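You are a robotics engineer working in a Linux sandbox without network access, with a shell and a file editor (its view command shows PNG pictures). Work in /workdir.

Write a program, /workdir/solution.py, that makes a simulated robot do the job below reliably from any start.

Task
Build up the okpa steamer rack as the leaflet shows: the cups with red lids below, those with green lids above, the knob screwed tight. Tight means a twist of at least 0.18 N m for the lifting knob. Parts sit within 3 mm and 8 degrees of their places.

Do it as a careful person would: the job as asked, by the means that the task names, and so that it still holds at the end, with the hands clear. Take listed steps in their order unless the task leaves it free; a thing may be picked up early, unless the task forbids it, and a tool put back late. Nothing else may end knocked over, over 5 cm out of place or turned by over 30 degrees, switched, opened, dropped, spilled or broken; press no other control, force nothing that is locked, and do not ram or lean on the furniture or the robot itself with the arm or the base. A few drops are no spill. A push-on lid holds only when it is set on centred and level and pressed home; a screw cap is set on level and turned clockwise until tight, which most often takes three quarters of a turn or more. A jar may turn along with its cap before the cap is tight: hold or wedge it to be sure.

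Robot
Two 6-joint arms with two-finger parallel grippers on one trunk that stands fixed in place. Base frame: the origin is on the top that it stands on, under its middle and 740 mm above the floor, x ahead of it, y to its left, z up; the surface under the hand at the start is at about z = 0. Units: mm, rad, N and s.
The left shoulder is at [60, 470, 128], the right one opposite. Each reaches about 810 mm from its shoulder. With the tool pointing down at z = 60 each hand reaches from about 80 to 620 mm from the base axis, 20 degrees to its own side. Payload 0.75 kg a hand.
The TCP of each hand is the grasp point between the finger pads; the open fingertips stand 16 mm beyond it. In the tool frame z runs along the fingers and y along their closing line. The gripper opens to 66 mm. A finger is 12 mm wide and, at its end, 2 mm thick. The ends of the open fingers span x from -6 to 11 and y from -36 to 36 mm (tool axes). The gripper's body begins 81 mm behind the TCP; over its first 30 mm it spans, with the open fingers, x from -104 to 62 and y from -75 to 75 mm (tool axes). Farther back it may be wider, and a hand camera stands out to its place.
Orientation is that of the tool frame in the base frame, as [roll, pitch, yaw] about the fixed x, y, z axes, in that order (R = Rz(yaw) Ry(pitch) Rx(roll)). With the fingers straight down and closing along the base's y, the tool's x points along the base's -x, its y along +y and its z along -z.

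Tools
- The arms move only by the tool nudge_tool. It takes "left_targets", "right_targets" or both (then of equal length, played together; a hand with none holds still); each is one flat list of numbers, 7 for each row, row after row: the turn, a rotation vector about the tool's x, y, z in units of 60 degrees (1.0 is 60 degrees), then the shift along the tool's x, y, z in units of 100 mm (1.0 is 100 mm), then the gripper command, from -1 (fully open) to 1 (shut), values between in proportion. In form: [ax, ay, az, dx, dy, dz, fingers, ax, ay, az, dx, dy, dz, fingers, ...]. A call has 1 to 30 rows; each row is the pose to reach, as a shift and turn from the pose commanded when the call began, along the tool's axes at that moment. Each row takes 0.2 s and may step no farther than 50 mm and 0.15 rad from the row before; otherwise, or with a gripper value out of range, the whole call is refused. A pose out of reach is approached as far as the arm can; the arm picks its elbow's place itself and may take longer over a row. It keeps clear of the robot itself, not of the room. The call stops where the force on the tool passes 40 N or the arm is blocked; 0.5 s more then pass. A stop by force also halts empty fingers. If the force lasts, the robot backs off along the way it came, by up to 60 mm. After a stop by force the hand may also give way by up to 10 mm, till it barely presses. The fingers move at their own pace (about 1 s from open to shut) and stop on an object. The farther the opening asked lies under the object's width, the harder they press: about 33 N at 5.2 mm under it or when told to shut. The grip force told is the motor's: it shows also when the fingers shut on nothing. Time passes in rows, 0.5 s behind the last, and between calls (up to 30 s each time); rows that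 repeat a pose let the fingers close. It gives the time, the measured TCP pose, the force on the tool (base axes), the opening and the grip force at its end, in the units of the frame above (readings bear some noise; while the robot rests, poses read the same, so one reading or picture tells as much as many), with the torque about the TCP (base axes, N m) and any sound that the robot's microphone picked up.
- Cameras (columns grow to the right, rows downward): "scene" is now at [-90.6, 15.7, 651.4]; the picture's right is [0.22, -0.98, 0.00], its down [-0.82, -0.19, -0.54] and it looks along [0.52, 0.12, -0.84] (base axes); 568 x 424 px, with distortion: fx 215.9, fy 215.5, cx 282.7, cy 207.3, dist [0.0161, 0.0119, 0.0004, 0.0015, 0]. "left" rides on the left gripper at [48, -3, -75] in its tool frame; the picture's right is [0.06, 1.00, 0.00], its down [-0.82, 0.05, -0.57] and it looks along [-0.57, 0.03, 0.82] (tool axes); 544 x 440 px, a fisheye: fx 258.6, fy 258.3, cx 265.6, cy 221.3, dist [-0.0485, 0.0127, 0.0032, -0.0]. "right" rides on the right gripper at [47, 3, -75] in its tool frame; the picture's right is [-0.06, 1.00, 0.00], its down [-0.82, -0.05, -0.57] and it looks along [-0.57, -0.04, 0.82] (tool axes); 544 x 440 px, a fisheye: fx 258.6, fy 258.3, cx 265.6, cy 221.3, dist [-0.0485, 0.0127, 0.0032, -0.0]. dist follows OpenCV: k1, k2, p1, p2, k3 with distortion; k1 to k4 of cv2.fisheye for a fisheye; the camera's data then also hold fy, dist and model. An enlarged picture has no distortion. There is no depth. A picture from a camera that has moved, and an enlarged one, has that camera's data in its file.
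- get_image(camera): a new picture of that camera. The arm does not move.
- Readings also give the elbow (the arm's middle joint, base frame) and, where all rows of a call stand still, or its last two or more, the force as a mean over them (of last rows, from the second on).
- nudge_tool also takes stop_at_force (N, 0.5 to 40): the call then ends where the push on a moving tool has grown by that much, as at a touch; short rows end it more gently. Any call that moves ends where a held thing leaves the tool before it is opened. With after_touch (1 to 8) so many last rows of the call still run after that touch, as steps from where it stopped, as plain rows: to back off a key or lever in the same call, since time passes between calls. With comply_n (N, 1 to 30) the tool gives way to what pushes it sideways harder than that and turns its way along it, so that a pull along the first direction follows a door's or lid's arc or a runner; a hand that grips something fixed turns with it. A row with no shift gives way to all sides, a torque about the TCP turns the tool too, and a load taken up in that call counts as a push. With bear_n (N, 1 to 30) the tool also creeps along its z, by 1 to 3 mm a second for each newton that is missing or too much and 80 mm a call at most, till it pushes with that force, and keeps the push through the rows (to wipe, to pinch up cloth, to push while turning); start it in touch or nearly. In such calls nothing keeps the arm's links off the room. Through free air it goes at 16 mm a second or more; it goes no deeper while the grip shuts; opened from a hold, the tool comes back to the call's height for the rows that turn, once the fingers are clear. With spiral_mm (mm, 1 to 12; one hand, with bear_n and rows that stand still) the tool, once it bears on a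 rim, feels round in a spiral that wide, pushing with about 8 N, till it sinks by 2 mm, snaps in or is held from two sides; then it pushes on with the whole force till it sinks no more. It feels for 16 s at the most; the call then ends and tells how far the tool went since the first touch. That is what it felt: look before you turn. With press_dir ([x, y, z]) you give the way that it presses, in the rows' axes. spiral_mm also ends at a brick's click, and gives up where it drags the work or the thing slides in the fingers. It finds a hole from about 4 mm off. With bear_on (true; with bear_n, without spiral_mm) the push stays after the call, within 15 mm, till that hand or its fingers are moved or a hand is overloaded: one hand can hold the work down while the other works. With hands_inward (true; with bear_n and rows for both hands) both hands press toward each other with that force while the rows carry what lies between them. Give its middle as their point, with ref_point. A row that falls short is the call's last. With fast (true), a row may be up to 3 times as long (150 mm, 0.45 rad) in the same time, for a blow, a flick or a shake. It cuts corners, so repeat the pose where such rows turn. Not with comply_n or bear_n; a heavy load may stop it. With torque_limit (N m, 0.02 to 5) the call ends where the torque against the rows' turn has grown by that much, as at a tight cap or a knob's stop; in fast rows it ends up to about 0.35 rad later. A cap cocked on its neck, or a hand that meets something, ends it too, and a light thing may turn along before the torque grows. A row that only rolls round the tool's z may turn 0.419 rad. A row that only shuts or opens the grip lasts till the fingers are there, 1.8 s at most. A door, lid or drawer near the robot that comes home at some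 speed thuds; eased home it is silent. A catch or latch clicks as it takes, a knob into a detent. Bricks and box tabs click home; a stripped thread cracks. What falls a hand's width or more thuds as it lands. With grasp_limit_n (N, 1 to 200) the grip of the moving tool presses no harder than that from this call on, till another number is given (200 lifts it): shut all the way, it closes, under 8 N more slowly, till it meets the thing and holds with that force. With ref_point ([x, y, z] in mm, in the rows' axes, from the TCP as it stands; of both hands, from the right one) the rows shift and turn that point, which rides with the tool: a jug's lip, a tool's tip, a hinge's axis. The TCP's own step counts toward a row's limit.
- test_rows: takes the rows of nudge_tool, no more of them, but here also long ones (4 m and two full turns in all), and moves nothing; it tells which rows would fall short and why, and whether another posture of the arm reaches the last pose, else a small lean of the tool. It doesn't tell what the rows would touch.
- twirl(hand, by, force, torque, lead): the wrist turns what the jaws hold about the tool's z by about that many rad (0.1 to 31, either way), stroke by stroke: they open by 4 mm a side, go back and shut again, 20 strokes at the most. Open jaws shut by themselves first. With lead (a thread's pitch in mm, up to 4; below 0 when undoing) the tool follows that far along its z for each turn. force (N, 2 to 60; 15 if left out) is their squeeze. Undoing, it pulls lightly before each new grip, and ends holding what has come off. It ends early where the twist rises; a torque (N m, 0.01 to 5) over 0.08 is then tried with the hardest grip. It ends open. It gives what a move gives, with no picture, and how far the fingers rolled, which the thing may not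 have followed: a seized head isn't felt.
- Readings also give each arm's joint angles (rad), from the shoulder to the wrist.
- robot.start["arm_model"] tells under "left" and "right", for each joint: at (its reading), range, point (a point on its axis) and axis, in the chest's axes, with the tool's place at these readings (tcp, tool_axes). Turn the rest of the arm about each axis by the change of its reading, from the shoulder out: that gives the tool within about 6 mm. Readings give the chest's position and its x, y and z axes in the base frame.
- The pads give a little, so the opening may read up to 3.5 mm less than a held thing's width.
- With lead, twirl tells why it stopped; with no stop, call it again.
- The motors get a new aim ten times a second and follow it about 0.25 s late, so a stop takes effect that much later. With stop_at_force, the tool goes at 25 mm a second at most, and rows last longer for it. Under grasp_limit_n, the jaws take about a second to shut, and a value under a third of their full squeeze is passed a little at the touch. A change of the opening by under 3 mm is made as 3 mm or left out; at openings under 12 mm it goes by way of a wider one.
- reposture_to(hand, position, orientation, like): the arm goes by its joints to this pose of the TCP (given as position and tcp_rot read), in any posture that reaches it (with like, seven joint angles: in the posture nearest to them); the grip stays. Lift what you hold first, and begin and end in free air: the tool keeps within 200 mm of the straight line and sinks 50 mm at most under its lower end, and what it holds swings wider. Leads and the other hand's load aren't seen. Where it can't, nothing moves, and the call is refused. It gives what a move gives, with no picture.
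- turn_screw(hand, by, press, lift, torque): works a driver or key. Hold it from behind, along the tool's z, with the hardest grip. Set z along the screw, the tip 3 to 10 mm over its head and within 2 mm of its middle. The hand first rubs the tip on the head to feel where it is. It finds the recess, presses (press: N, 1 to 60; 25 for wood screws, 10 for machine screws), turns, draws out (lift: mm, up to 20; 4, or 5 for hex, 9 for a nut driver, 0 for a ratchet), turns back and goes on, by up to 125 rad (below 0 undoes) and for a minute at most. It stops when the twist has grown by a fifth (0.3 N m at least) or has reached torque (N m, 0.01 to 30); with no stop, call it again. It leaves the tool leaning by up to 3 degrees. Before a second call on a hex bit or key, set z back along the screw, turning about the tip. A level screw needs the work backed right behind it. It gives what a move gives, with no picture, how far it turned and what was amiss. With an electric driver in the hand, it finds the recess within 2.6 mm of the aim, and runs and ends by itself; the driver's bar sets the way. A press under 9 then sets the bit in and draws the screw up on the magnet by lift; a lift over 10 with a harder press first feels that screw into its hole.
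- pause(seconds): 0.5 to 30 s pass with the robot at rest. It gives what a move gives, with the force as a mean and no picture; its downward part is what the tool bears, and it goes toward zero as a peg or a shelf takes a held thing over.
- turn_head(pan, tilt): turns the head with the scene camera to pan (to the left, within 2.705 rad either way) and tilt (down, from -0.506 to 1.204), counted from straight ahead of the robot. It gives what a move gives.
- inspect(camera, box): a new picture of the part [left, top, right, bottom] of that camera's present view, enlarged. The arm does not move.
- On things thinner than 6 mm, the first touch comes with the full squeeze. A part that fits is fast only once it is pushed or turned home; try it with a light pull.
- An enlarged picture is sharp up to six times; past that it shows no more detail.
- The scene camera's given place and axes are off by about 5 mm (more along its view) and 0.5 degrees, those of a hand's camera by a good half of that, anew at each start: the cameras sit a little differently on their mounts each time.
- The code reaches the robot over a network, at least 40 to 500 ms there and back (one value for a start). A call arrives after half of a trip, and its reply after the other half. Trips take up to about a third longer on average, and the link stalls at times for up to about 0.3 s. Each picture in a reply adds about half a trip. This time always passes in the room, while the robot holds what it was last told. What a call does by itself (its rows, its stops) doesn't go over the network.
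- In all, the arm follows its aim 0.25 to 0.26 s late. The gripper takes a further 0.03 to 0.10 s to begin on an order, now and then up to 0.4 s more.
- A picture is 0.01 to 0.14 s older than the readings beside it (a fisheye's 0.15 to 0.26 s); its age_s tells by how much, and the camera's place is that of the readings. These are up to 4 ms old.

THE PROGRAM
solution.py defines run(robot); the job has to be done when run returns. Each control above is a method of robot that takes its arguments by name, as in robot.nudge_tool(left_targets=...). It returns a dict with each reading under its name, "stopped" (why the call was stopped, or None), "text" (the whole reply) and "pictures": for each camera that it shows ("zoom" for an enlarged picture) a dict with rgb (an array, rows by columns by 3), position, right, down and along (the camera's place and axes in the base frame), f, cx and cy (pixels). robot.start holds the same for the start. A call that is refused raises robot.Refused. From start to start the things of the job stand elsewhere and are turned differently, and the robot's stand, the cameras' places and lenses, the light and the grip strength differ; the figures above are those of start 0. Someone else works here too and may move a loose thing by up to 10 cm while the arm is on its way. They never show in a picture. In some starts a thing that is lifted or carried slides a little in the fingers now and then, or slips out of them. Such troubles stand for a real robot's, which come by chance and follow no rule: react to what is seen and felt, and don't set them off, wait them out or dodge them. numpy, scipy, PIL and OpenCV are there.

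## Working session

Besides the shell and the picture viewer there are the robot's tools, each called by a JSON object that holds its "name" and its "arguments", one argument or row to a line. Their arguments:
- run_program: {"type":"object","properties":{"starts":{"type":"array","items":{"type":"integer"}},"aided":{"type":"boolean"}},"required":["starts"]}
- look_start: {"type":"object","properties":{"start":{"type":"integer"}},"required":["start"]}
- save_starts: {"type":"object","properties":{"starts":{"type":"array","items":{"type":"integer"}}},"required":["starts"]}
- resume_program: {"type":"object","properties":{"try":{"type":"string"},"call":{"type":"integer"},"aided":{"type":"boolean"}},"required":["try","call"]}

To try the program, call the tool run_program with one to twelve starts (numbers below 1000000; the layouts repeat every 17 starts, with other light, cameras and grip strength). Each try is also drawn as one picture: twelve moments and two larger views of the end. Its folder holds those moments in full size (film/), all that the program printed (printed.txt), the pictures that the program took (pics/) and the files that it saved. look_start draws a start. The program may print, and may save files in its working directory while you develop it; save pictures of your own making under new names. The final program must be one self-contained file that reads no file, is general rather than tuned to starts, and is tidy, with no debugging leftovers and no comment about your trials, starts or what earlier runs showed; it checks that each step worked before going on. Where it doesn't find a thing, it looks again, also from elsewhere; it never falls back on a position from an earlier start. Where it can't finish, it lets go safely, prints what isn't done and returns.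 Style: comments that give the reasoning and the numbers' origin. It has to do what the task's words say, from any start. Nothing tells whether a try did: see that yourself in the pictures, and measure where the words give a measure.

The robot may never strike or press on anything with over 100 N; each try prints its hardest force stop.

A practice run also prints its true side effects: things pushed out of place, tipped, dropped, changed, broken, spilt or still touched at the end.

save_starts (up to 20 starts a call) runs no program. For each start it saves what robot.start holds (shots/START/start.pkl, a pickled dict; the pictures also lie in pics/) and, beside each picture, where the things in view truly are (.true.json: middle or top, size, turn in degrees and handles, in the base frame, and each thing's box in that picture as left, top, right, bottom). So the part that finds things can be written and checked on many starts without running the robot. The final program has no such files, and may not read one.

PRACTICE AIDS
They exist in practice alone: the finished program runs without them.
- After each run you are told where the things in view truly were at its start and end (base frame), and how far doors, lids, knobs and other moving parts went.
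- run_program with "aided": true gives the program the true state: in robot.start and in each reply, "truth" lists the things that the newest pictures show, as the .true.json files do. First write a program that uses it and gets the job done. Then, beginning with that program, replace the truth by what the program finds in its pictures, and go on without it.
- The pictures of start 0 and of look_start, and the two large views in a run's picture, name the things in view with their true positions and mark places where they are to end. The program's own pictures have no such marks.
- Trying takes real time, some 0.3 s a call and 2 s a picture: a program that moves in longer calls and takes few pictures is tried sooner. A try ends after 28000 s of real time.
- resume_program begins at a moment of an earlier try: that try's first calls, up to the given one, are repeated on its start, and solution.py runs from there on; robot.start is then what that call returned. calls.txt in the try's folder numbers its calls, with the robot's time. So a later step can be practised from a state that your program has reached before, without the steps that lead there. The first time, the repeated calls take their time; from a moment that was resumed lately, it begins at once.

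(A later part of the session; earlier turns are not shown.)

```bash
cd /workdir && cat src/d_arm.py
```

```text
# -------------------------------------------------------------------- arms

# The chain of robot.start['arm_model']: each joint's place in the link before it, and its axis.
LINKS = [((0, 0, 0), Z), ((0, 0, 0), Y), ((59.5, 0, 300), Y), ((0, 0, 200), Z), ((0, 0, 100), Y), ((0, 0, 199.7), Z)]
JOINT_RANGE = np.array([[-3.054, -1.815, .035, -3.054, -1.833, -3.054], [3.054, 1.222, 3.107, 3.054, 2.199, 3.054]])
UPPER_ARM, FOREARM, HAND = np.hypot(59.5, 300), 300.0, 199.7
ELBOW_SET = np.arctan2(59.5, 300)
OPEN = 66.0
LIFT = 85.0                 # lifted by this, a part clears the cups that stand on the boards
DOWN = about(Y, np.pi)      # the tool with its fingers straight down

# How far each joint's command has to lead it, as fitted to the readings: against the arm's weight
# and the friction that this adds (both per mm of the hand's lever), and against plain friction.
SAG = np.array([0, .28, .13, .6, .6, 0]) * DEG / 100
DRAG = np.array([0, .17, .07, 0, 0, 0]) * DEG / 100
FRICTION = np.array([.15, .24, .25, .15, .17, .2]) * DEG

# The robot's pieces, as (link, block), measured in pictures. The last link's frame is the tool's.
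BODY = [(1, Block((110, -25, 25, -35, 35), (310, -25, 25, -35, 35), spacing=50)),
        (2, Block((-40, -35, 35, -50, 50), (300, -25, 25, -35, 35), spacing=40)),
        (5, Block((-230, -30, 30, -40, 40), (-96, -28, 28, -30, 30), spacing=20)),     # wrist
        (5, Block((-96, -33, 30, -76, 76), (-72, -24, 18, -76, 76))),                  # the fingers' rail
        (5, Block((-93, 20, 63, -10, 10), (-72, 42, 63, -10, 10))),                    # hand camera
        (5, Block((-130, -110, -25, -21, 21), (-88, -110, -62, -21, 21)))]             # block on the other side
FINGER = [Block((16, -6, 6, 0, 2), (-38, -26, 26, 0, 19), spacing=6),
          Block((-38, -28, 28, 0, 24), (-72, -20, 20, 0, 26))]
SHOULDER = [Block((-20, -18, 18, -52, 52), (50, -15, 15, -50, 50)),     # it can hit nothing, but it hides things
            Block((50, -15, 15, -25, 25), (110, -15, 15, -25, 25))]

# What may be off about an arm, and by about how much (see the task's notes on readings and cameras):
# the joints' zeros, the place and lean of its foot, the place and turn of its camera on the hand.
DOUBT = np.r_[[3 * DEG] * 6, 8, 8, 4, .5 * DEG, .5 * DEG, 1e-6, [2.5] * 3, [.3 * DEG] * 3]


def chain(foot, q):
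    """The frames of the six links for joint angles q (..., 6)."""
    frames = [foot]
    for i, (at, axis) in enumerate(LINKS):
        frames.append(frames[-1] @ pose(at, np.multiply.outer(q[..., i], axis)))
    return frames[1:]


def solve(foot, tool):
    """Joint angles for tool poses, elbow up and wrist bent forward; NaN where they are out of reach."""
    tool = inv(foot) @ tool
    x, y, z = np.moveaxis(tool[..., :3, 3] - HAND * tool[..., :3, 2], -1, 0)
    bend = (x * x + y * y + z * z - UPPER_ARM ** 2 - FOREARM ** 2) / (2 * UPPER_ARM * FOREARM)
    bend = np.arccos(np.where(abs(bend) < 1, bend, np.nan))
    waist = np.arctan2(y, x)
    lean = np.arctan2(np.hypot(x, y), z) - np.arctan2(FOREARM * np.sin(bend), UPPER_ARM + FOREARM * np.cos(bend))
    r = about(Y, -np.nan_to_num(lean + bend)) @ about(Z, -waist) @ tool
    return np.stack([waist, lean - ELBOW_SET, bend + ELBOW_SET, np.arctan2(r[..., 1, 2], r[..., 0, 2]),
                     np.arccos(np.clip(r[..., 2, 2], -1, 1)), np.arctan2(r[..., 2, 1], -r[..., 2, 0])], -1)


def camera_pose(picture):
    m = pose(picture['position'])
    m[:3, :3] = Rotation.from_matrix(np.array([picture['right'], picture['down'], picture['along']]).T).as_matrix()
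    return m


class Arm:
    """One arm, worked in joint angles, with its friction and its calibration allowed for."""

    def __init__(self, robot, name):
        self.robot, self.name = robot, name
        self.side = 1 if name == 'left' else -1
        self.mirror = np.array([-self.side, 1, 1, -self.side, 1, -self.side])
        self.foot = pose((60, 470 * self.side, 128))
        self.load, self.grip = None, None       # the part in the fingers, and the tool's pose in its frame
        self.note(robot.start)
        self.mount = inv(self.nominal(self.q)) @ camera_pose(robot.start['pictures'][name])
        self.mount[:3, 3] = 47.5, -3 * self.side, -75
        self.errors, self.sightings = np.zeros(len(DOUBT)), []
        self.command = None         # the commanded joint angles, while they are known
        self.opening = OPEN
        self.hover = None           # the pose from which the tool last went down among things

    def note(self, reply):
        self.reply = reply
        self.q = np.delete(reply[self.name + '_joint angles'], 2) * self.mirror     # the third reading is a dummy
        self.width = reply[self.name + '_grip_width']
        if self.load:
            self.load.pose = self.tool() @ inv(self.grip)

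    def nominal(self, q):
        return chain(self.foot, q)[-1]

    def frames(self, q, errors=None):
        """Where the links truly are at the readings q."""
        errors = self.errors if errors is None else errors
        return chain(self.foot @ pose(errors[6:9], errors[9:12]), q + errors[:6])

    def tool(self, q=None):
        return self.frames(self.q if q is None else q)[-1]

    def joints(self, tool):
        """The readings at which the tool truly has these poses."""
        return solve(self.foot @ pose(self.errors[6:9], self.errors[9:12]), tool) - self.errors[:6]

    def eye(self, q, errors=None):
        errors = self.errors if errors is None else errors
        return self.frames(q, errors)[-1] @ pose(errors[12:15], errors[15:18]) @ self.mount

    def pieces(self, q, width):
        frames = self.frames(q)
        sides = [frames[-1] @ about(Z, turn) @ pose(width / 2 * Y) for turn in (0, np.pi)]
        fingers = [Thing(block, side) for side in sides for block in FINGER]
        return fingers + [Thing(block, frames[i]) for i, block in BODY]

    def footing(self):
        """The arm's foot, where the calibration has it."""
        return [Thing(piece.shape, pose((*self.foot[:2, 3] + self.errors[6:8], 0))) for piece in FOOT]

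    def blockers(self):
        return self.pieces(self.q, self.width) + [Thing(block, self.frames(self.q)[1]) for block in SHOULDER]

    def learn(self, seen, covariance):
        """Adds a camera pose, found from known things at the present readings, and solves the calibration anew."""
        unmodelled = np.diag([.8] * 3 + [.12 * DEG] * 3) ** 2
        self.sightings.append((self.q, seen, inv(np.linalg.cholesky(covariance + unmodelled))))

        def misfit(scaled):
            return np.concatenate([scaled] + [weigh @ gap(self.eye(q, scaled * DOUBT), camera)
                                              for q, camera, weigh in self.sightings])

        self.errors = least_squares(misfit, self.errors / DOUBT, loss='soft_l1', f_scale=2.5).x * DOUBT

    def leads(self, q):
        """By how much the commands must lead the joints at q, to move them down (first row) or up in angle."""
        frames = chain(self.foot, q)
        hand = place(frames[-1], -120 * Z)[0]
        lever = np.array([np.cross(m[:3, :3] @ axis, hand - m[:3, 3])[2] for m, (_, axis) in zip(frames, LINKS)])
        if self.load and self.load.kind == 'tier':      # it adds a quarter to the weight
            lever *= 1.25
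        return SAG * lever + np.outer((-1, 1), FRICTION + DRAG * abs(lever))

    def resume(self):
        """Rows count from the commanded pose, which can't be read; this sets it to a known one close by."""
        self.command = self.q + self.leads(self.q).mean(0)
        tool = self.nominal(self.command)
        self.note(self.robot.reposture_to(
            hand=self.name, position=tool[:3, 3].tolist(),
            orientation=Rotation.from_matrix(tool[:3, :3]).as_euler('xyz').tolist(),
            like=np.insert(self.command * self.mirror, 2, 0).tolist()))

    def targets(self, poses):
        """The rows through these poses, of which the first is the commanded one."""
        steps = [gap(np.eye(4), inv(poses[0]) @ m) for m in poses[1:]]
        rows = [[*step[3:] / (60 * DEG), *step[:3] / 100, 1 - 2 * self.opening / OPEN] for step in steps]
        return {self.name + '_targets': np.ravel(rows).tolist()}

    def play(self, poses, **options):
        self.note(self.robot.nudge_tool(**self.targets(poses), **options))

    def may_reach(self, tool):
        """Whether the robot, which keeps clear of its foot by its own measure, lets the tool come down to this pose."""
        inward = (self.foot - tool)[:3, 3] * (1, 1, 0)
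        if norm(inward) > 250:
            return True
        if self.command is None:
            self.resume()
        tool = pose(5 * unit(inward)) @ tool        # to spare, for the corrections on the way
        down = self.joints(np.array([backed(tool, height) for height in (LIFT, LIFT / 2, -3)]))
        path = np.vstack([np.linspace(self.command, down[0], 12), down[1:]])
        return 'fall short' not in self.robot.test_rows(**self.targets(self.nominal(path)))['text']

    def send(self, commands, **options):
        """Plays commanded joint angles as rows, with rows put in between where the steps are too long."""
        poses = [self.nominal(self.command)]
        for before, after in zip([self.command, *commands], commands):
            step = gap(poses[-1], self.nominal(after))
            count = int(max(norm(step[:3]) / 46, norm(step[3:]) / .14)) + 1
            poses += list(self.nominal(np.linspace(before, after, count + 1)[1:]))
        for first in range(0, len(poses) - 1, 22):      # 22 rows stay under half a turn
            self.play(poses[first:first + 23], **options)
            if self.reply['stopped'] or 'out of reach' in self.reply['text']:
                self.command = None
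                # The robot also calls a pose out of reach where the commands merely lead the joints by 3 degrees.
                if self.reply['stopped'] or abs(self.q + self.leads(self.q).mean(0) - commands[-1]).max() > 2 * DEG:
                    raise Trouble(f"the {self.name} arm stopped short: {self.reply['stopped'] or 'out of reach'}")
                return
        self.command = commands[-1]

    def follow(self, path, rest=2, **options):
        """Takes the readings through path and rests for so many rows. A command leads its joint the way it is to go."""
        if self.command is None:
            self.resume()
        commands, last = [self.command], self.q
        for q in path:
            going = abs(q - last) > .06 * DEG       # a reading's steps are 0.088 degrees
            down, up = self.leads(q)
            commands.append(np.where(going, q + np.where(q > last, up, down), commands[-1]))
            last = np.where(going, q, last)
        self.send(commands[1:] + commands[-1:] * rest, **options)

    def dipped(self, q, depth):
        """The readings q with the shoulder alone turned, so that the tool sinks by depth."""
        return q + np.eye(6)[1] * depth / norm((self.tool(q) - self.foot)[:2, 3])

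    def dip(self, depth):
        """Lowers the tool by the shoulder alone; returns how far it sank.

        A joint sticks and slips by some 0.3 degrees, so a straight way strays by 2 mm.
        But the stud is about level with the shoulder, whose errors there only change the depth.
        """
        height = self.tool()[2, 3]
        self.follow(np.linspace(self.q, self.dipped(self.q, depth), 4)[1:])
        return height - self.tool()[2, 3]

    def trim(self, goal, within):
        """Sets the tool so that a dip would take it to within so many mm of goal. Tells whether it was so already.

        The wrist does the most, at the cost of a slight tilt: its short lever makes its slips small.
        """
        ease = np.array([.1, 0, .08, 1, 1, 1]) * DEG
        weigh = 1 / np.array([.3, .3, 3, .7 * DEG, .7 * DEG, DEG])
        owed = np.zeros(6)
        for tries in range(5):
            q = self.dipped(self.q, (self.tool() - goal)[2, 3])
            miss = gap(self.tool(q), goal)
            if norm(miss[:2]) < within and norm(miss[3:]) < (1 + within) * DEG:
                return tries == 0
            slopes = weigh[:, None] * np.array([gap(self.tool(q), self.tool(q + step)) for step in np.diag(ease)]).T
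            step = ease * np.linalg.solve(slopes.T @ slopes + np.eye(6), slopes.T @ (weigh * miss))
            aim = self.q + step + np.where(step * owed > 0, owed, 0)        # a joint that stuck is asked for more
            self.follow([aim])
            owed = aim - self.q
        return False

    def line(self, goal, stride=25):
        """The readings along a straight way from the present pose to goal."""
        start = self.tool()
        step = gap(start, goal)
        count = int(max(norm(step[:3]), norm(step[3:]) * 300) / stride) + 1
        path = self.joints(np.array([moved(start, step * (i + 1) / count) for i in range(count)]))
        if not ((path > JOINT_RANGE[0]) & (path < JOINT_RANGE[1])).all():
            raise Trouble(f'the {self.name} arm does not reach')
        return path

    def arc(self, q, bulge=0, stride=40):
        """The readings along a way straight in the joints, with bulge added at its middle; it eases in and out."""
        share = np.linspace(0, 1, 41)[:, None]
        curve = self.q + (1 - np.cos(np.pi * share)) / 2 * (q - self.q) + np.sin(np.pi * share) * bulge
        stops = self.nominal(curve)
        steps = np.array([gap(a, b) for a, b in zip(stops, stops[1:])])
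        along = np.cumsum([0, *np.maximum(norm(steps[:, :3], axis=1), 300 * norm(steps[:, 3:], axis=1))])
        count = int(along[-1] / stride) + 1
        rows = np.cumsum([.5] + [1] * (count - 1) + [.5]) / count * along[-1]
        return np.stack([np.interp(rows, along, joint) for joint in curve.T], 1)

    def posture(self, inward, radius, height, lean, roll):
        """The readings for a place by the foot: its bearing from ahead, and the fingers' outward lean, in degrees."""
        plane = pose(self.foot[:3, 3] * (1, 1, 0)) @ about(Z, -self.side * inward * DEG)
        turn = about(Y, -lean * DEG) @ DOWN @ about(Z, self.side * roll * DEG)
        return self.joints(plane @ pose((radius, 0, height)) @ turn)

    def rise(self):
        """Goes straight up again, to where the hand is clear of things."""
        off = np.zeros(3) if self.hover is None else (self.tool() - self.hover)[:3, 3]
        if off[2] < -5:
            self.follow(self.line(backed(pose(off) @ self.hover, -off[2]), 15))

    def roll(self, angle, stride=.4, **options):
        """Turns the last joint alone, by stride in each row. Tells whether a torque_limit stopped it."""
        if self.command is None:
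            self.resume()
        self.play(about(Z, np.linspace(0, angle, int(abs(angle) / stride) + 2)), **options)
        stopped = self.reply['stopped']
        self.command = None if stopped else self.command + np.eye(6)[5] * angle
        if stopped and 'torque' not in stopped:
            raise Trouble(f'the {self.name} wrist stopped short: {stopped}')
        return bool(stopped)

    def jaws(self, opening, force=200):
        self.opening = opening
        self.follow([self.q], rest=0, grasp_limit_n=force)
```

```bash
cd /workdir && cat src/f_plan.py
```

```text
# ---------------------------------------------------------------- planning

# How a part is held: its seats, the width read there, the opening to come and go with, and the squeeze.
# A seat is a height on the part's axis, how far the TCP stays behind that, and the tool's leans against the axis
# in degrees; the best come first. The tier needs a lean, so that the rod passes the gripper's body.
# A lying part needs a steep one, so that it can be stood up; an upturned one is first laid on its side.
# The leans in SPARE only serve to get a fallen part out of a tight spot.
# Thin cups give in a grip, so they get about half of the full squeeze.
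Hold = namedtuple('Hold', 'seats width opening force')
STEEP = (55, 65, 75, 90)
LEANS = (0, 15, -15, 30, -30, 45, -45, *STEEP)
SPARE = (180, 155, -155, 110, -105, -90, -75, -60)
CUP_HOLD = Hold([(49, 0, LEANS), (52, 0, LEANS), (47, 6, STEEP), (32, 10, (135, -123)), (36, 8, SPARE)], 55.5, OPEN, 18)
HOLDS = {'tier': Hold([(22, 0, (40, 45, 35, 50, 55))], 23.1, 46, 200),
         'red cup': CUP_HOLD,
         'green cup': CUP_HOLD,
         'sleeve': Hold([(30, 0, LEANS), (22, 10, LEANS)], 25.3, 46, 200),
         'knob': Hold([(22, 0, LEANS), (18, 8, (*LEANS, 50)), (10, 8, (140, -130)), (12, 8, SPARE)], 34, 58, 200)}
Move = namedtuple('Move', 'cost arm thing start grip goals')
SPINS = np.arange(24) * 15 * DEG
EASY = 11               # a move that costs less has a good 5 mm of room, and no joint near its end
REACH = 590.0           # from shoulder to wrist, where 600 is the arm stretched out


def stretch(arm, q):
    return 2 * FOREARM * np.cos((q[..., 2] + arm.errors[2] - ELBOW_SET) / 2)


def clearance(pieces, obstacles, floor):
    """For pieces at many poses, the least distance to the floor and the obstacles, up to 30 mm.

    Only fingers and parts are placed to the millimetre; all else counts as 5 mm thicker.
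    """
    least = np.full(len(pieces[0].pose), 30.0)
    for piece in pieces:
        skin = piece.shape.skin
        slack = 0 if piece.kind or piece.shape in FINGER else 5
        middle = place(piece.pose, skin.mean(0, keepdims=True))[:, 0]
        bound = norm(skin - skin.mean(0), axis=1).max() + slack
        least = np.minimum(least, (piece.pose[:, 2, :3] @ skin.T).min(1) + piece.pose[:, 2, 3] - floor - slack)
        for obstacle in obstacles:
            near = (obstacle.distance(middle) - bound < least) & (least > 0)
            if near.any():
                points = place(inv(obstacle.pose) @ piece.pose[near], skin)
                least[near] = np.minimum(least[near], obstacle.shape.distance(points).min(1) - slack)
    return least


def grips_for(kind):
    """The tool's poses in a part's frame, by hold and by spin about the part's axis; and what each hold costs."""
    grips, costs = [], []
    for rank, (height, back, leans) in enumerate(HOLDS[kind].seats):
        grips += [pose(height * Z) @ about(Y, -lean * DEG) @ DOWN @ pose(-back * Z) for lean in leans]
        costs += [2 * rank + .3 * i + 2 * (lean > 60) for i, lean in enumerate(leans)]
    if kind == 'knob':      # lying, it can also be taken by its ends, which lets the fingers lean across its axis
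        grips += [pose(SHAPES[kind].height / 2 * Z, side * np.pi / 2 * X) @ pose(-6 * Z) for side in (1, -1)]
        costs += [6, 6]
    return about(Z, SPINS) @ np.array(grips)[:, None], np.array(costs)


def width_in(thing, grip):
    """The opening to expect on a part in this grip; the pads give by about 1 mm."""
    return thing.shape.height - 1 if abs(grip[2, 1]) > .7 else HOLDS[thing.kind].width


def off_rod(room, at):
    return norm((at - room.rack[0].pose)[:2, 3])


def on_rod(room, at):
    return off_rod(room, at) < 20


def rise_for(room, at):
    """How far a part goes straight up from that pose, or down to it: clear of the stud if it is on the rod."""
    return room.rack[0].pose[2, 3] + STUD_TOP + 22 - at[2, 3] if on_rod(room, at) else LIFT


def hand_costs(room, arm, thing, at, grips, least=3, extra=()):
    """What each grip costs with the part at that pose, the straight way up from it included; and its readings."""
    tools = at @ grips
    lowest = 6 * (20 < off_rod(room, at) < 65)      # by a cup's hole, the fingertips may come down on the plate
    q = arm.joints(np.array([backed(tools, height) for height in np.linspace(lowest, rise_for(room, at), 5)]))
    spare = np.minimum(q - JOINT_RANGE[0], JOINT_RANGE[1] - q).min((0, -1))
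    far = stretch(arm, q).max(0)
    bend = q[..., 4].min(0)     # a straight wrist whirls round at the smallest correction
    slant = abs(tools[..., 2, 1])       # the fingers must close about level, to pass down either side of the part
    fine = (spare > .2) & (far < REACH) & (bend > .25) & (slant < .55) & (tools[..., 2, 2] < -.3)
    fingers, body = np.full((2, *fine.shape), -np.inf)
    if fine.any():
        floor = min(place(at, thing.shape.skin)[:, 2].min(), BOARD)
        pieces = arm.pieces(q[:, fine].reshape(-1, 6), HOLDS[thing.kind].opening)
        others = [other for other in (*room.things, *room.fixtures(), *extra) if other is not thing]
        fingers[fine], body[fine] = (clearance(some, others, floor).reshape(5, -1).min(0)
                                     for some in (pieces[:4], pieces[4:]))
    cost = (30 * np.exp(-fingers / 2.3) + 12 * np.exp(-body / 6) + 4 * ramp(slant, .1, .55)
            + 3 * ramp(far, 535, REACH) + 2 * ramp(-bend, -.7, -.25) + ramp(-spare, -.6, -.2))
    return np.where(np.minimum(fingers, body) > least, cost, np.inf), np.nan_to_num(q[0])


def may_spin(room, thing, goal, angles):
    """By which angles a part may end up spun against its goal: any, but for a tier's square hole on the rod."""
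    return (abs(wrap(angles, np.pi / 2)) < .01) | (thing.kind != 'tier' or not on_rod(room, goal))


def framings(thing, at):
    """Poses that are the same to a part as at. A round one is spun till its y is level, as the fingers must close."""
    if thing.kind == 'tier':
        return [at]
    ends = [at, at @ pose(SLEEVE * Z, np.pi * X)] if thing.kind == 'sleeve' else [at]       # either end may be its top
    return [m @ about(Z, np.arctan2(-m[2, 1], -m[2, 0])) for m in ends if len(ends) == 1 or m[2, 2] > -.5]


def plan_moves(room, thing, start, goals, whim=0):
    """The ways to take a part from start to each of the goals, the best first. whim shuffles the choice of grips."""
    grips, hold_costs = grips_for(thing.kind)
    moves = []
    for arm, start in itertools.product(room.arms, framings(thing, start)):
        take, q_take = hand_costs(room, arm, thing, start, grips)
        take += hold_costs[:, None] + whim * np.random.default_rng(whim).random(take.shape)
        holds = np.flatnonzero(np.isfinite(take).any(1))
        allowed = functools.cache(lambda hold, spin: arm.may_reach(start @ grips[hold, spin]))
        for goal in goals if len(holds) else ():
            put, q_put = hand_costs(room, arm, thing, goal, grips[holds])
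            swing = abs(q_put[:, :, None] - q_take[holds, None]).sum(-1)
            cost = put[:, :, None] + take[holds, None] + .3 * swing
            cost = np.where(may_spin(room, thing, goal, SPINS[:, None] - SPINS), cost, np.inf).min(1)
            for i, spin in sorted(np.argwhere(np.isfinite(cost)), key=lambda index: cost[tuple(index)]):
                if allowed(holds[i], spin):
                    moves.append(Move(cost[i, spin], arm, thing, start, grips[holds[i], spin], [goal]))
                    break
    return sorted(moves, key=lambda move: move.cost)


def rests(room, thing, any_way=False):
    """Poses for setting a part down on the bare table: upright, or also upturned and lying in all directions."""
    lying = [(ways_to_lie(thing.kind)[-1][0], direction) for direction in SPINS[::3]]
    ways = [(0, 0), (np.pi, 0), *lying] if any_way else [(0, 0)]
    spots = room.free_spots()[:14] if thing.kind != 'tier' else []
    return [pose((*spot, 0)) @ resting(thing.shape, *way) for spot in spots for way in ways]


def costs_at(room, thing, at):
    """For each arm and hold, what it costs to take a part from that pose or to put it there: half of a move."""
    grips, hold_costs = grips_for(thing.kind)
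    costs = [[hand_costs(room, arm, thing, m, grips)[0].min(1) + hold_costs / 2 for arm in room.arms]
             for m in framings(thing, at)]
    return np.min(costs, axis=0).ravel()


def plan_aside(room, thing, onward, limit, whim):
    """A move of a part to the bare table, from where one or two more take it to one of the poses onward; or None.

    No move may cost more than limit. An upright part stays upright unless there is no other way.
    """
    here = costs_at(room, thing, thing.pose)
    there = np.min([costs_at(room, thing, at) for at in onward] or [np.inf], axis=0)
    if max(here.min(), there.min()) >= limit:
        return None
    for any_way in (False, True) if limit == np.inf or tilt(thing.pose) > .5 else (False,):
        stops = rests(room, thing, any_way)
        costs = np.array([*(costs_at(room, thing, at) for at in stops), here, there])
        steps = (costs[:, None] + costs).min(2)         # from each pose to each, by the best hold that suits both
        steps[steps >= limit] = np.inf
        total = steps[-2] + np.minimum(steps[-1], (steps + steps[-1]).min(1) + EASY)
        for i in sorted(np.flatnonzero(np.isfinite(total[:-2])), key=total.take):
            for move in plan_moves(room, thing, thing.pose, [stops[i]], whim):
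                return move
    return None


def hemmed_in(room):
    """The parts beside the rack that would be much harder to take once the next tier and its cups are on."""
    tier = room.places()[0]
    ghost = column(*tier[:2, 3], 0, tier[2, 3] + 25, SHAPES['tier'].radius)
    for thing in room.loose_parts():
        if thing.kind != 'tier' and ghost.distance(thing.middle)[0] < 110:
            grips, hold_costs = grips_for(thing.kind)
            now, later = (min((hand_costs(room, arm, thing, start, grips, extra=extra)[0] + hold_costs[:, None]).min()
                              for arm in room.arms for start in framings(thing, thing.pose)) for extra in ([], [ghost]))
            if later > now + 5:
                yield thing


def plan_next(room, whim):
    """The next move: a part straight to its place, or to where it is easier to take, or a part out of the way."""
    places, parts = room.places(), room.loose_parts(room.next_kind())
    direct = [move._replace(goals=places)
              for thing in parts for move in plan_moves(room, thing, thing.pose, places, whim)]
    neighbours = [other for other in room.loose_parts()
                  if any(other is not thing and other.distance(thing.skin).min() < 30 for thing in parts)]

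    def aside(things, limit):
        return (plan_aside(room, thing, rests(room, thing)[:3], limit, whim) for thing in things)

    def choices():
        if room.next_kind() == 'tier':
            yield from aside(hemmed_in(room), np.inf)
        for limit in (EASY + whim, np.inf):
            yield min((move for move in direct if move.cost < limit), key=lambda move: move.cost, default=None)
            yield from (plan_aside(room, thing, places, limit, whim) for thing in parts)
            yield from aside(neighbours, limit)
        yield from aside(parts, np.inf)

    for move in choices():
        if move:
            return move
    raise Trouble(f'no grip takes the {room.next_kind()} anywhere')


def plan_put(room, arm, goals):
    """The best end pose for the part that the arm holds, as it sits in the fingers now; or None."""
    options = []
    for goal in goals:
        cost, q = hand_costs(room, arm, arm.load, goal, about(Z, SPINS) @ arm.grip, least=.1)
        cost = np.where(may_spin(room, arm.load, goal, SPINS), cost + .3 * abs(q - arm.q).sum(1), np.inf)
        options.append((cost.min(), goal @ about(Z, SPINS[cost.argmin()])))
    cost, goal = min(options, key=lambda option: option[0], default=(np.inf, None))
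    return goal if np.isfinite(cost) else None


def way_to(room, arm, q):
    """The room to spare on the best way from here to q, and its readings.

    Where need be, it bulges up and in to clear the parts, or outward to keep the elbow off the wall.
    """
    obstacles = [thing for thing in room.things if thing is not arm.load] + room.fixtures()
    ways = []
    for lift, tuck in [(0, 0)] + list(itertools.product((4, 8, 13, 20, 30, -6, -12), (0, .8, 1.6))):
        bulge = lift * DEG * np.array([0, -1, tuck, 0, 0, 0])
        path = np.vstack([arm.q, arm.arc(q, bulge, stride=12)])
        pieces = arm.pieces(path, max(arm.width, arm.opening))
        if arm.load:
            pieces.append(Thing(arm.load.shape, arm.tool(path) @ inv(arm.grip), arm.load.kind))
        # The floor is at the cups' height: one may have been moved under the way unseen.
        free = clearance(pieces, obstacles, BOARD + 51)
        # The way needs 20 mm, except near an end that has less itself.
        steps = np.arange(len(path))
        spare = (free - np.minimum(np.minimum(free[0] + 2 * steps, max(free[-1], 3) + 2 * steps[::-1]) - 3, 20)).min()
        ways.append((spare, bulge))
        if spare >= 0:
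            break
    spare, bulge = max(ways, key=lambda way: way[0])
    return spare, arm.arc(q, bulge)
```

```bash
cd /workdir && cat src/a_geometry.py src/b_shapes.py
```

```text
"""Builds up the okpa steamer rack: tier, red cups, sleeve, tier, green cups, knob.

The arms are too soft and their readings too far off to work blind, so all
places come from pictures, by fitting the parts' outlines to the edges seen:

1. The scene camera finds the parts. Its frame, levelled to the table, is the world.
2. Each hand looks at those parts from several postures, which calibrates its arm.
3. Each part is measured again before it is gripped, once more in the fingers
   over its place, and a last time after it is let go.

Units are mm, rad, N and s. A pose is a 4 x 4 matrix. A part's own frame lies
in the middle of its underside, with z up its axis.
"""
import functools
import itertools
from collections import namedtuple

import cv2
import numpy as np
from numpy.linalg import inv, norm
from scipy.optimize import least_squares
from scipy.spatial import ConvexHull
from scipy.spatial.transform import Rotation

DEG = np.pi / 180
X, Y, Z = np.eye(3)


class Trouble(Exception):
    """A step did not work; the text says what was seen or felt."""


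# ---------------------------------------------------------------- geometry

def pose(at=(0, 0, 0), turn=(0, 0, 0)):
    """Poses from places and rotation vectors; leading dimensions broadcast."""
    at, turn = np.broadcast_arrays(np.asarray(at, float), np.asarray(turn, float))
    m = np.zeros(at.shape[:-1] + (4, 4))
    m[..., :3, :3] = Rotation.from_rotvec(turn.reshape(-1, 3).copy()).as_matrix().reshape(at.shape + (3,))
    m[..., :3, 3] = at
    m[..., 3, 3] = 1
    return m


def about(axis, angle):
    return pose(turn=np.multiply.outer(angle, axis))


def lifted(m, height):
    return pose(height * Z) @ m


def backed(tool, height):
    """As lifted; but fingers that close on a slant come and go square to it, or one would hit the part."""
    closing = tool[..., :3, 1]
    up = Z - closing * np.where(abs(closing[..., 2:]) > .15, closing[..., 2:], 0)
    return pose(height * up / np.maximum(up[..., 2:], .1)) @ tool


def place(m, points):
    """Points of the frame m, in the frame that m is given in."""
    return points @ np.swapaxes(m[..., :3, :3], -1, -2) + m[..., None, :3, 3]


def gap(a, b):
    """Shift and turn (six numbers, world axes) that take pose a to pose b."""
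    return np.r_[b[:3, 3] - a[:3, 3], Rotation.from_matrix(b[:3, :3] @ a[:3, :3].T).as_rotvec()]


def moved(m, step):
    """The inverse of gap: moved(a, gap(a, b)) is b."""
    return pose(m[:3, 3] + step[:3], step[3:]) @ pose(-m[:3, 3]) @ m


def heading(m):
    return np.arctan2(m[1, 0], m[0, 0])


def tilt(m):
    return np.arccos(np.clip(m[2, 2], -1, 1))


def unit(v):
    return v / (norm(v, axis=-1, keepdims=True) + 1e-12)


def wrap(angle, period=2 * np.pi):
    return (angle + period / 2) % period - period / 2


def ramp(value, low, high):
    return np.clip((value - low) / (high - low), 0, 1)


# ------------------------------------------------------------------ shapes

# What lies on the inner side of an edge. The last three tell an outline from the
# shadows and parallel edges near it; the others mirror too much to be relied on.
METAL, YELLOW, WHITE, DARK, RED, GREEN = range(6)


def ring(radius, z, x=0.0, y=0.0):
    """Points and tangents of a level circle."""
    count = int(12 * np.sqrt(radius))
    a = (np.arange(count) + .5) * 2 * np.pi / count
    out = np.c_[np.cos(a), np.sin(a), 0 * a]
    return radius * out + (x, y, z), np.cross(Z, out)


def line(a, b):
    """Points and tangents of a straight edge."""
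    a, b = np.array(a, float), np.array(b, float)
    count = int(2.6 * np.sqrt(norm(b - a)))
    share = (np.arange(count)[:, None] + .5) / count
    return a + share * (b - a), np.tile(unit(b - a), (count, 1))


class Shape:
    """A turned part, as the cameras see it and as it stands in the way.

    profiles: runs of (radius, z, colour of the face that follows), drawn upward.
    marks: further edges. solids: further cones (z0, r0, z1, r1, holes).
    plate: radius, thickness and holes (x, y, radius) of a disc at its foot.
    rough: how far the true outline may stray from this one; ribs: how much farther at its widest.
    """

    def __init__(self, profiles, marks=(), solids=(), plate=None, rough=.1, ribs=0.0):
        self.marks, self.rough, self.ribs = [(p, t, 0 * p) for p, t in marks], rough, ribs
        self.faces = [(a, b) for run in profiles for a, b in zip(run, run[1:]) if b[1] > a[1]]
        self.cones = [(a[1], a[0], b[1], b[0], ()) for a, b in self.faces] + list(solids)
        if plate:
            radius, top, holes = plate
            self.cones.append((0, radius, top, radius, holes))
            for outward, (x, y, r) in [(1, (0, 0, radius))] + [(-1, hole) for hole in holes]:
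                points, tangents = ring(r, top, x, y)
                self.marks.append((points, tangents, outward * np.cross(tangents, Z)))
        self.height = max(c[2] for c in self.cones)
        self.radius = max(max(c[1], c[3]) for c in self.cones)
        rims = []
        for run in profiles:
            for before, (r, z, colour), after in zip(run, run[1:], run[2:]):
                points, tangents = ring(r, z)
                out = np.cross(tangents, Z)
                back, on = (unit((v[0] - r) * out + (v[1] - z) * Z) for v in (before, after))
                rims.append((points, tangents, back, on, np.tile([before[2], colour], (len(out), 1))))
        self.rims = [np.concatenate(column) for column in zip(*rims)]
        self.skin = np.vstack([ring(r, z)[0][::3] for z0, r0, z1, r1, _ in self.cones
                               for r, z in ((r0, z0), (r1, z1))])

    def edges(self, eye):
        """Points, tangents, inward directions, colours and roughness of the edges that show from eye."""
        points, tangents, back, on, colours = self.rims
        sight = unit(eye - points)
        facing = np.c_[(np.cross(back, tangents) * sight).sum(1), (np.cross(tangents, on) * sight).sum(1)] > 0
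        # A top that is seen at under 30 degrees mirrors the room, whatever its colour.
        colours = np.where(((on[:, 2] == 0) & facing[:, 1] & (abs(sight[:, 2]) < .5))[:, None], METAL, colours)
        # A crease within one colour is too faint to use, except on metal.
        shows = facing.any(1) & ~(facing.all(1) & (colours[:, 0] == colours[:, 1]) & (colours[:, 0] != METAL))
        seen = np.where(facing, colours, -1)
        inward = np.where(seen[:, :1] >= seen[:, 1:], back, on)
        found = [(points[shows], tangents[shows], inward[shows], seen.max(1)[shows])]
        for (r0, z0, colour), (r1, z1, _) in self.faces:
            grazing = (r0 + (r1 - r0) * (eye[2] - z0) / (z1 - z0)) / (norm(eye[:2]) + 1e-9)
            if z1 - z0 > 3 and abs(grazing) < 1:
                for side in (-1, 1):
                    a = np.arctan2(eye[1], eye[0]) + side * np.arccos(grazing)
                    out = np.array([np.cos(a), np.sin(a), 0])
                    p, t = line(r0 * out + z0 * Z, r1 * out + z1 * Z)
                    found.append((p, t, 0 * p - out, np.full(len(p), colour)))
        found = [(*edge, self.rough + self.ribs * (norm(edge[0][:, :2], axis=1) > self.radius - .1)) for edge in found]
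        # Where a plate's wall shows, its bevel and its lower edge crowd round the upper one.
        found += [(p, t, t, np.full(len(p), METAL), self.rough + .7 * ramp((wall * unit(eye - p)).sum(1), 0, .2))
                  for p, t, wall in self.marks]
        return [np.concatenate(column) for column in zip(*found)]

    def hides(self, points, eye):
        """Which points the part hides from eye. It is shrunk by 0.3 mm, so as to keep its own outline."""
        ray = unit(eye - points)
        rise = np.where(abs(ray[:, 2]) < 1e-6, 1e-6, ray[:, 2])
        hidden = np.zeros(len(points), bool)
        for z0, r0, z1, r1, holes in self.cones:
            ends = np.sort((np.array([[z0 + .1], [z1 - .1]]) - points[:, 2]) / rise, axis=0)
            ends = np.clip(ends, .3, norm(eye - points, axis=1))
            slope = (r1 - r0) / (z1 - z0)
            wide, widens = r0 - .3 + slope * (points[:, 2] - z0), slope * rise
            a = (ray[:, :2] ** 2).sum(1) - widens ** 2
            b = (points[:, :2] * ray[:, :2]).sum(1) - wide * widens
            for t in (*ends, np.clip(-b / np.maximum(a, 1e-9), *ends)):
                at = points[:, :2] + t[:, None] * ray[:, :2]
                inside = (ends[1] > ends[0]) & (norm(at, axis=1) < wide + t * widens)
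                for x, y, r in holes:
                    inside &= norm(at - (x, y), axis=1) > r + .3
                hidden |= inside
        return hidden

    def distance(self, points):
        """How far points lie outside the part, holes counted as filled."""
        r, z = np.hypot(points[..., 0], points[..., 1]), points[..., 2]
        least = np.inf
        for z0, r0, z1, r1, _ in self.cones:
            side, end = r - np.interp(z, (z0, z1), (r0, r1)), np.maximum(z0 - z, z - z1)
            outside = np.hypot(np.maximum(side, 0), np.maximum(end, 0))
            least = np.minimum(least, outside + np.minimum(np.maximum(side, end), 0))
        return least


class Block:
    """A convex piece of the robot, given by its two ends (z, x from, x to, y from, y to)."""

    def __init__(self, *ends, spacing=8):
        ends = np.array(ends, float)
        size = np.ptp(ends[:, 1:3]), np.ptp(ends[:, 3:]), np.ptp(ends[:, 0])
        grid = np.array(list(itertools.product(*(np.linspace(0, 1, int(s / spacing) + 2) for s in size))))
        u, v, w = grid[(grid % 1 == 0).any(1)].T
        z, x0, x1, y0, y1 = (ends[0] + np.outer(w, ends[1] - ends[0])).T
        self.skin = np.c_[x0 + u * (x1 - x0), y0 + v * (y1 - y0), z]
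        self.planes = np.unique(ConvexHull(self.skin).equations.round(5), axis=0)

    def hides(self, points, eye):
        """As Shape.hides, but grown by 1.5 mm, so that the piece's own outline isn't taken for a part's."""
        normals, offsets = self.planes[:, :3], self.planes[:, 3] - 1.5
        at_eye = normals @ eye + offsets
        if at_eye.max() < 10:       # the camera's own housing
            return np.zeros(len(points), bool)
        at_point = points @ normals.T + offsets
        crossing = at_point / (at_point - at_eye + 1e-9)
        enters = np.where(at_eye < at_point, crossing, 0).max(1)
        leaves = np.where(at_eye >= at_point, crossing, 1).min(1)
        return np.maximum(enters, 0) < np.minimum(leaves, 1)


class Thing:
    """A shape at a pose."""

    def __init__(self, shape, at, kind=None):
        self.shape, self.pose, self.kind = shape, at, kind
        self.shown = 0.0        # in the last fit: the share of its outline that was in view
        self.support = 0.0      # and the share of that which lay on edges
        self.origin = at        # where it was last taken from
        self.carrier = None     # once it is in the rack: what holds it, a tier or the stand
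        self.seat = None        # and its pose in the frame of that

    @property
    def middle(self):
        return self.pose[:3, 3] + self.pose[:3, 2] * self.shape.height / 2

    @property
    def skin(self):
        return place(self.pose, self.shape.skin)

    def distance(self, points):
        return self.shape.distance(place(inv(self.pose), points))


# The parts' sizes, as fitted to their outlines in enlarged pictures.
PLATE, HUB, SLEEVE, COLLAR, STUD_TOP = 2.6, 30.0, 40.0, 44.4, 158.7
ROD_TOP = COLLAR + HUB + SLEEVE + HUB       # where the knob ends up
THREAD_TOP = 150.4                          # down to here the knob slides over the stud
SQUARE_TOP = 138.0                          # above this the rod tapers
CUP_SHOULDER = 29.5                         # a cup hangs in its hole by this step
BOARD = 9.0                                 # the wooden boards that parts may stand on
HOLES = [(58.8 * np.cos(a), 58.8 * np.sin(a), 25.1) for a in np.array([45, 135, 225, 315]) * DEG]
SQUARE = np.array([(1, 1), (-1, 1), (-1, -1), (1, -1)])


def cup_shape(lid):
    return Shape([[(0, .5, YELLOW), (20.1, .5, YELLOW), (24.9, CUP_SHOULDER, WHITE), (27.5, CUP_SHOULDER, WHITE),
                   (27.75, 40.8, lid), (28.05, 50.5, lid), (27.05, 51.5, lid), (0, 51.5, lid)]], rough=.2)


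SHAPES = {
    'stand': Shape([[(11.85, 4.8, METAL), (11.85, COLLAR, METAL), (0, COLLAR, METAL)],
                    [(2.85, ROD_TOP, METAL), (2.85, STUD_TOP - 1, METAL), (2, STUD_TOP, METAL)]],
                   marks=[line((*5 * c, COLLAR), (*5 * c, SQUARE_TOP)) for c in SQUARE],
                   solids=[(COLLAR, 5.2, 141, 5.2, ())], plate=(89.68, 4.8, ())),
    'tier': Shape([[(11.9, PLATE, METAL), (11.9, HUB, METAL), (0, HUB, METAL)]],
                  marks=[line((*4.9 * SQUARE[i - 1], HUB), (*4.9 * SQUARE[i], HUB)) for i in range(4)],
                  plate=(93.8, PLATE, HOLES)),
    'red cup': cup_shape(RED),
    'green cup': cup_shape(GREEN),
    'sleeve': Shape([[(0, 0, METAL), (13, 0, METAL), (13, SLEEVE, METAL), (0, SLEEVE, METAL)]],
                    marks=[ring(7, 0), ring(7, SLEEVE)]),
    'knob': Shape([[(r, z, DARK) for r, z in ((0, 0), (16.5, 0), (17.5, 3.5), (17.5, 24.3), (15, 28), (0, 28))]],
                  rough=.15, ribs=.5),      # ten ribs stand out to a radius of 18
}
BORE = Shape([[(0, 0, DARK), (3, 0, DARK), (3, .2, DARK), (0, .2, DARK)]])      # the black hole in the knob's underside


def column(x, y, z, height, radius, narrowing=0):
    profile = [(0, 0, METAL), (radius, 0, METAL), (radius - narrowing, height, METAL), (0, height, METAL)]
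    return Thing(Shape([profile]), pose((x, y, z)))


# What the arms keep clear of besides the parts, with margins round what the pictures show of it.
# Wide columns stand for flat faces.
FIXTURES = [column(0, 0, 0, 30, 50), column(0, 0, 0, 700, 30),      # the robot's trunk
            column(9540, 0, 0, 270, 9000, 80),                      # the table's far side, where the leaflet leans back
            column(300, -9590, 0, 2000, 9000)]                      # the wall on the right
FOOT = [column(0, 0, 0, 87, 107), column(0, 0, 0, 170, 58)]         # an arm's; test_rows counts its plate that high
```

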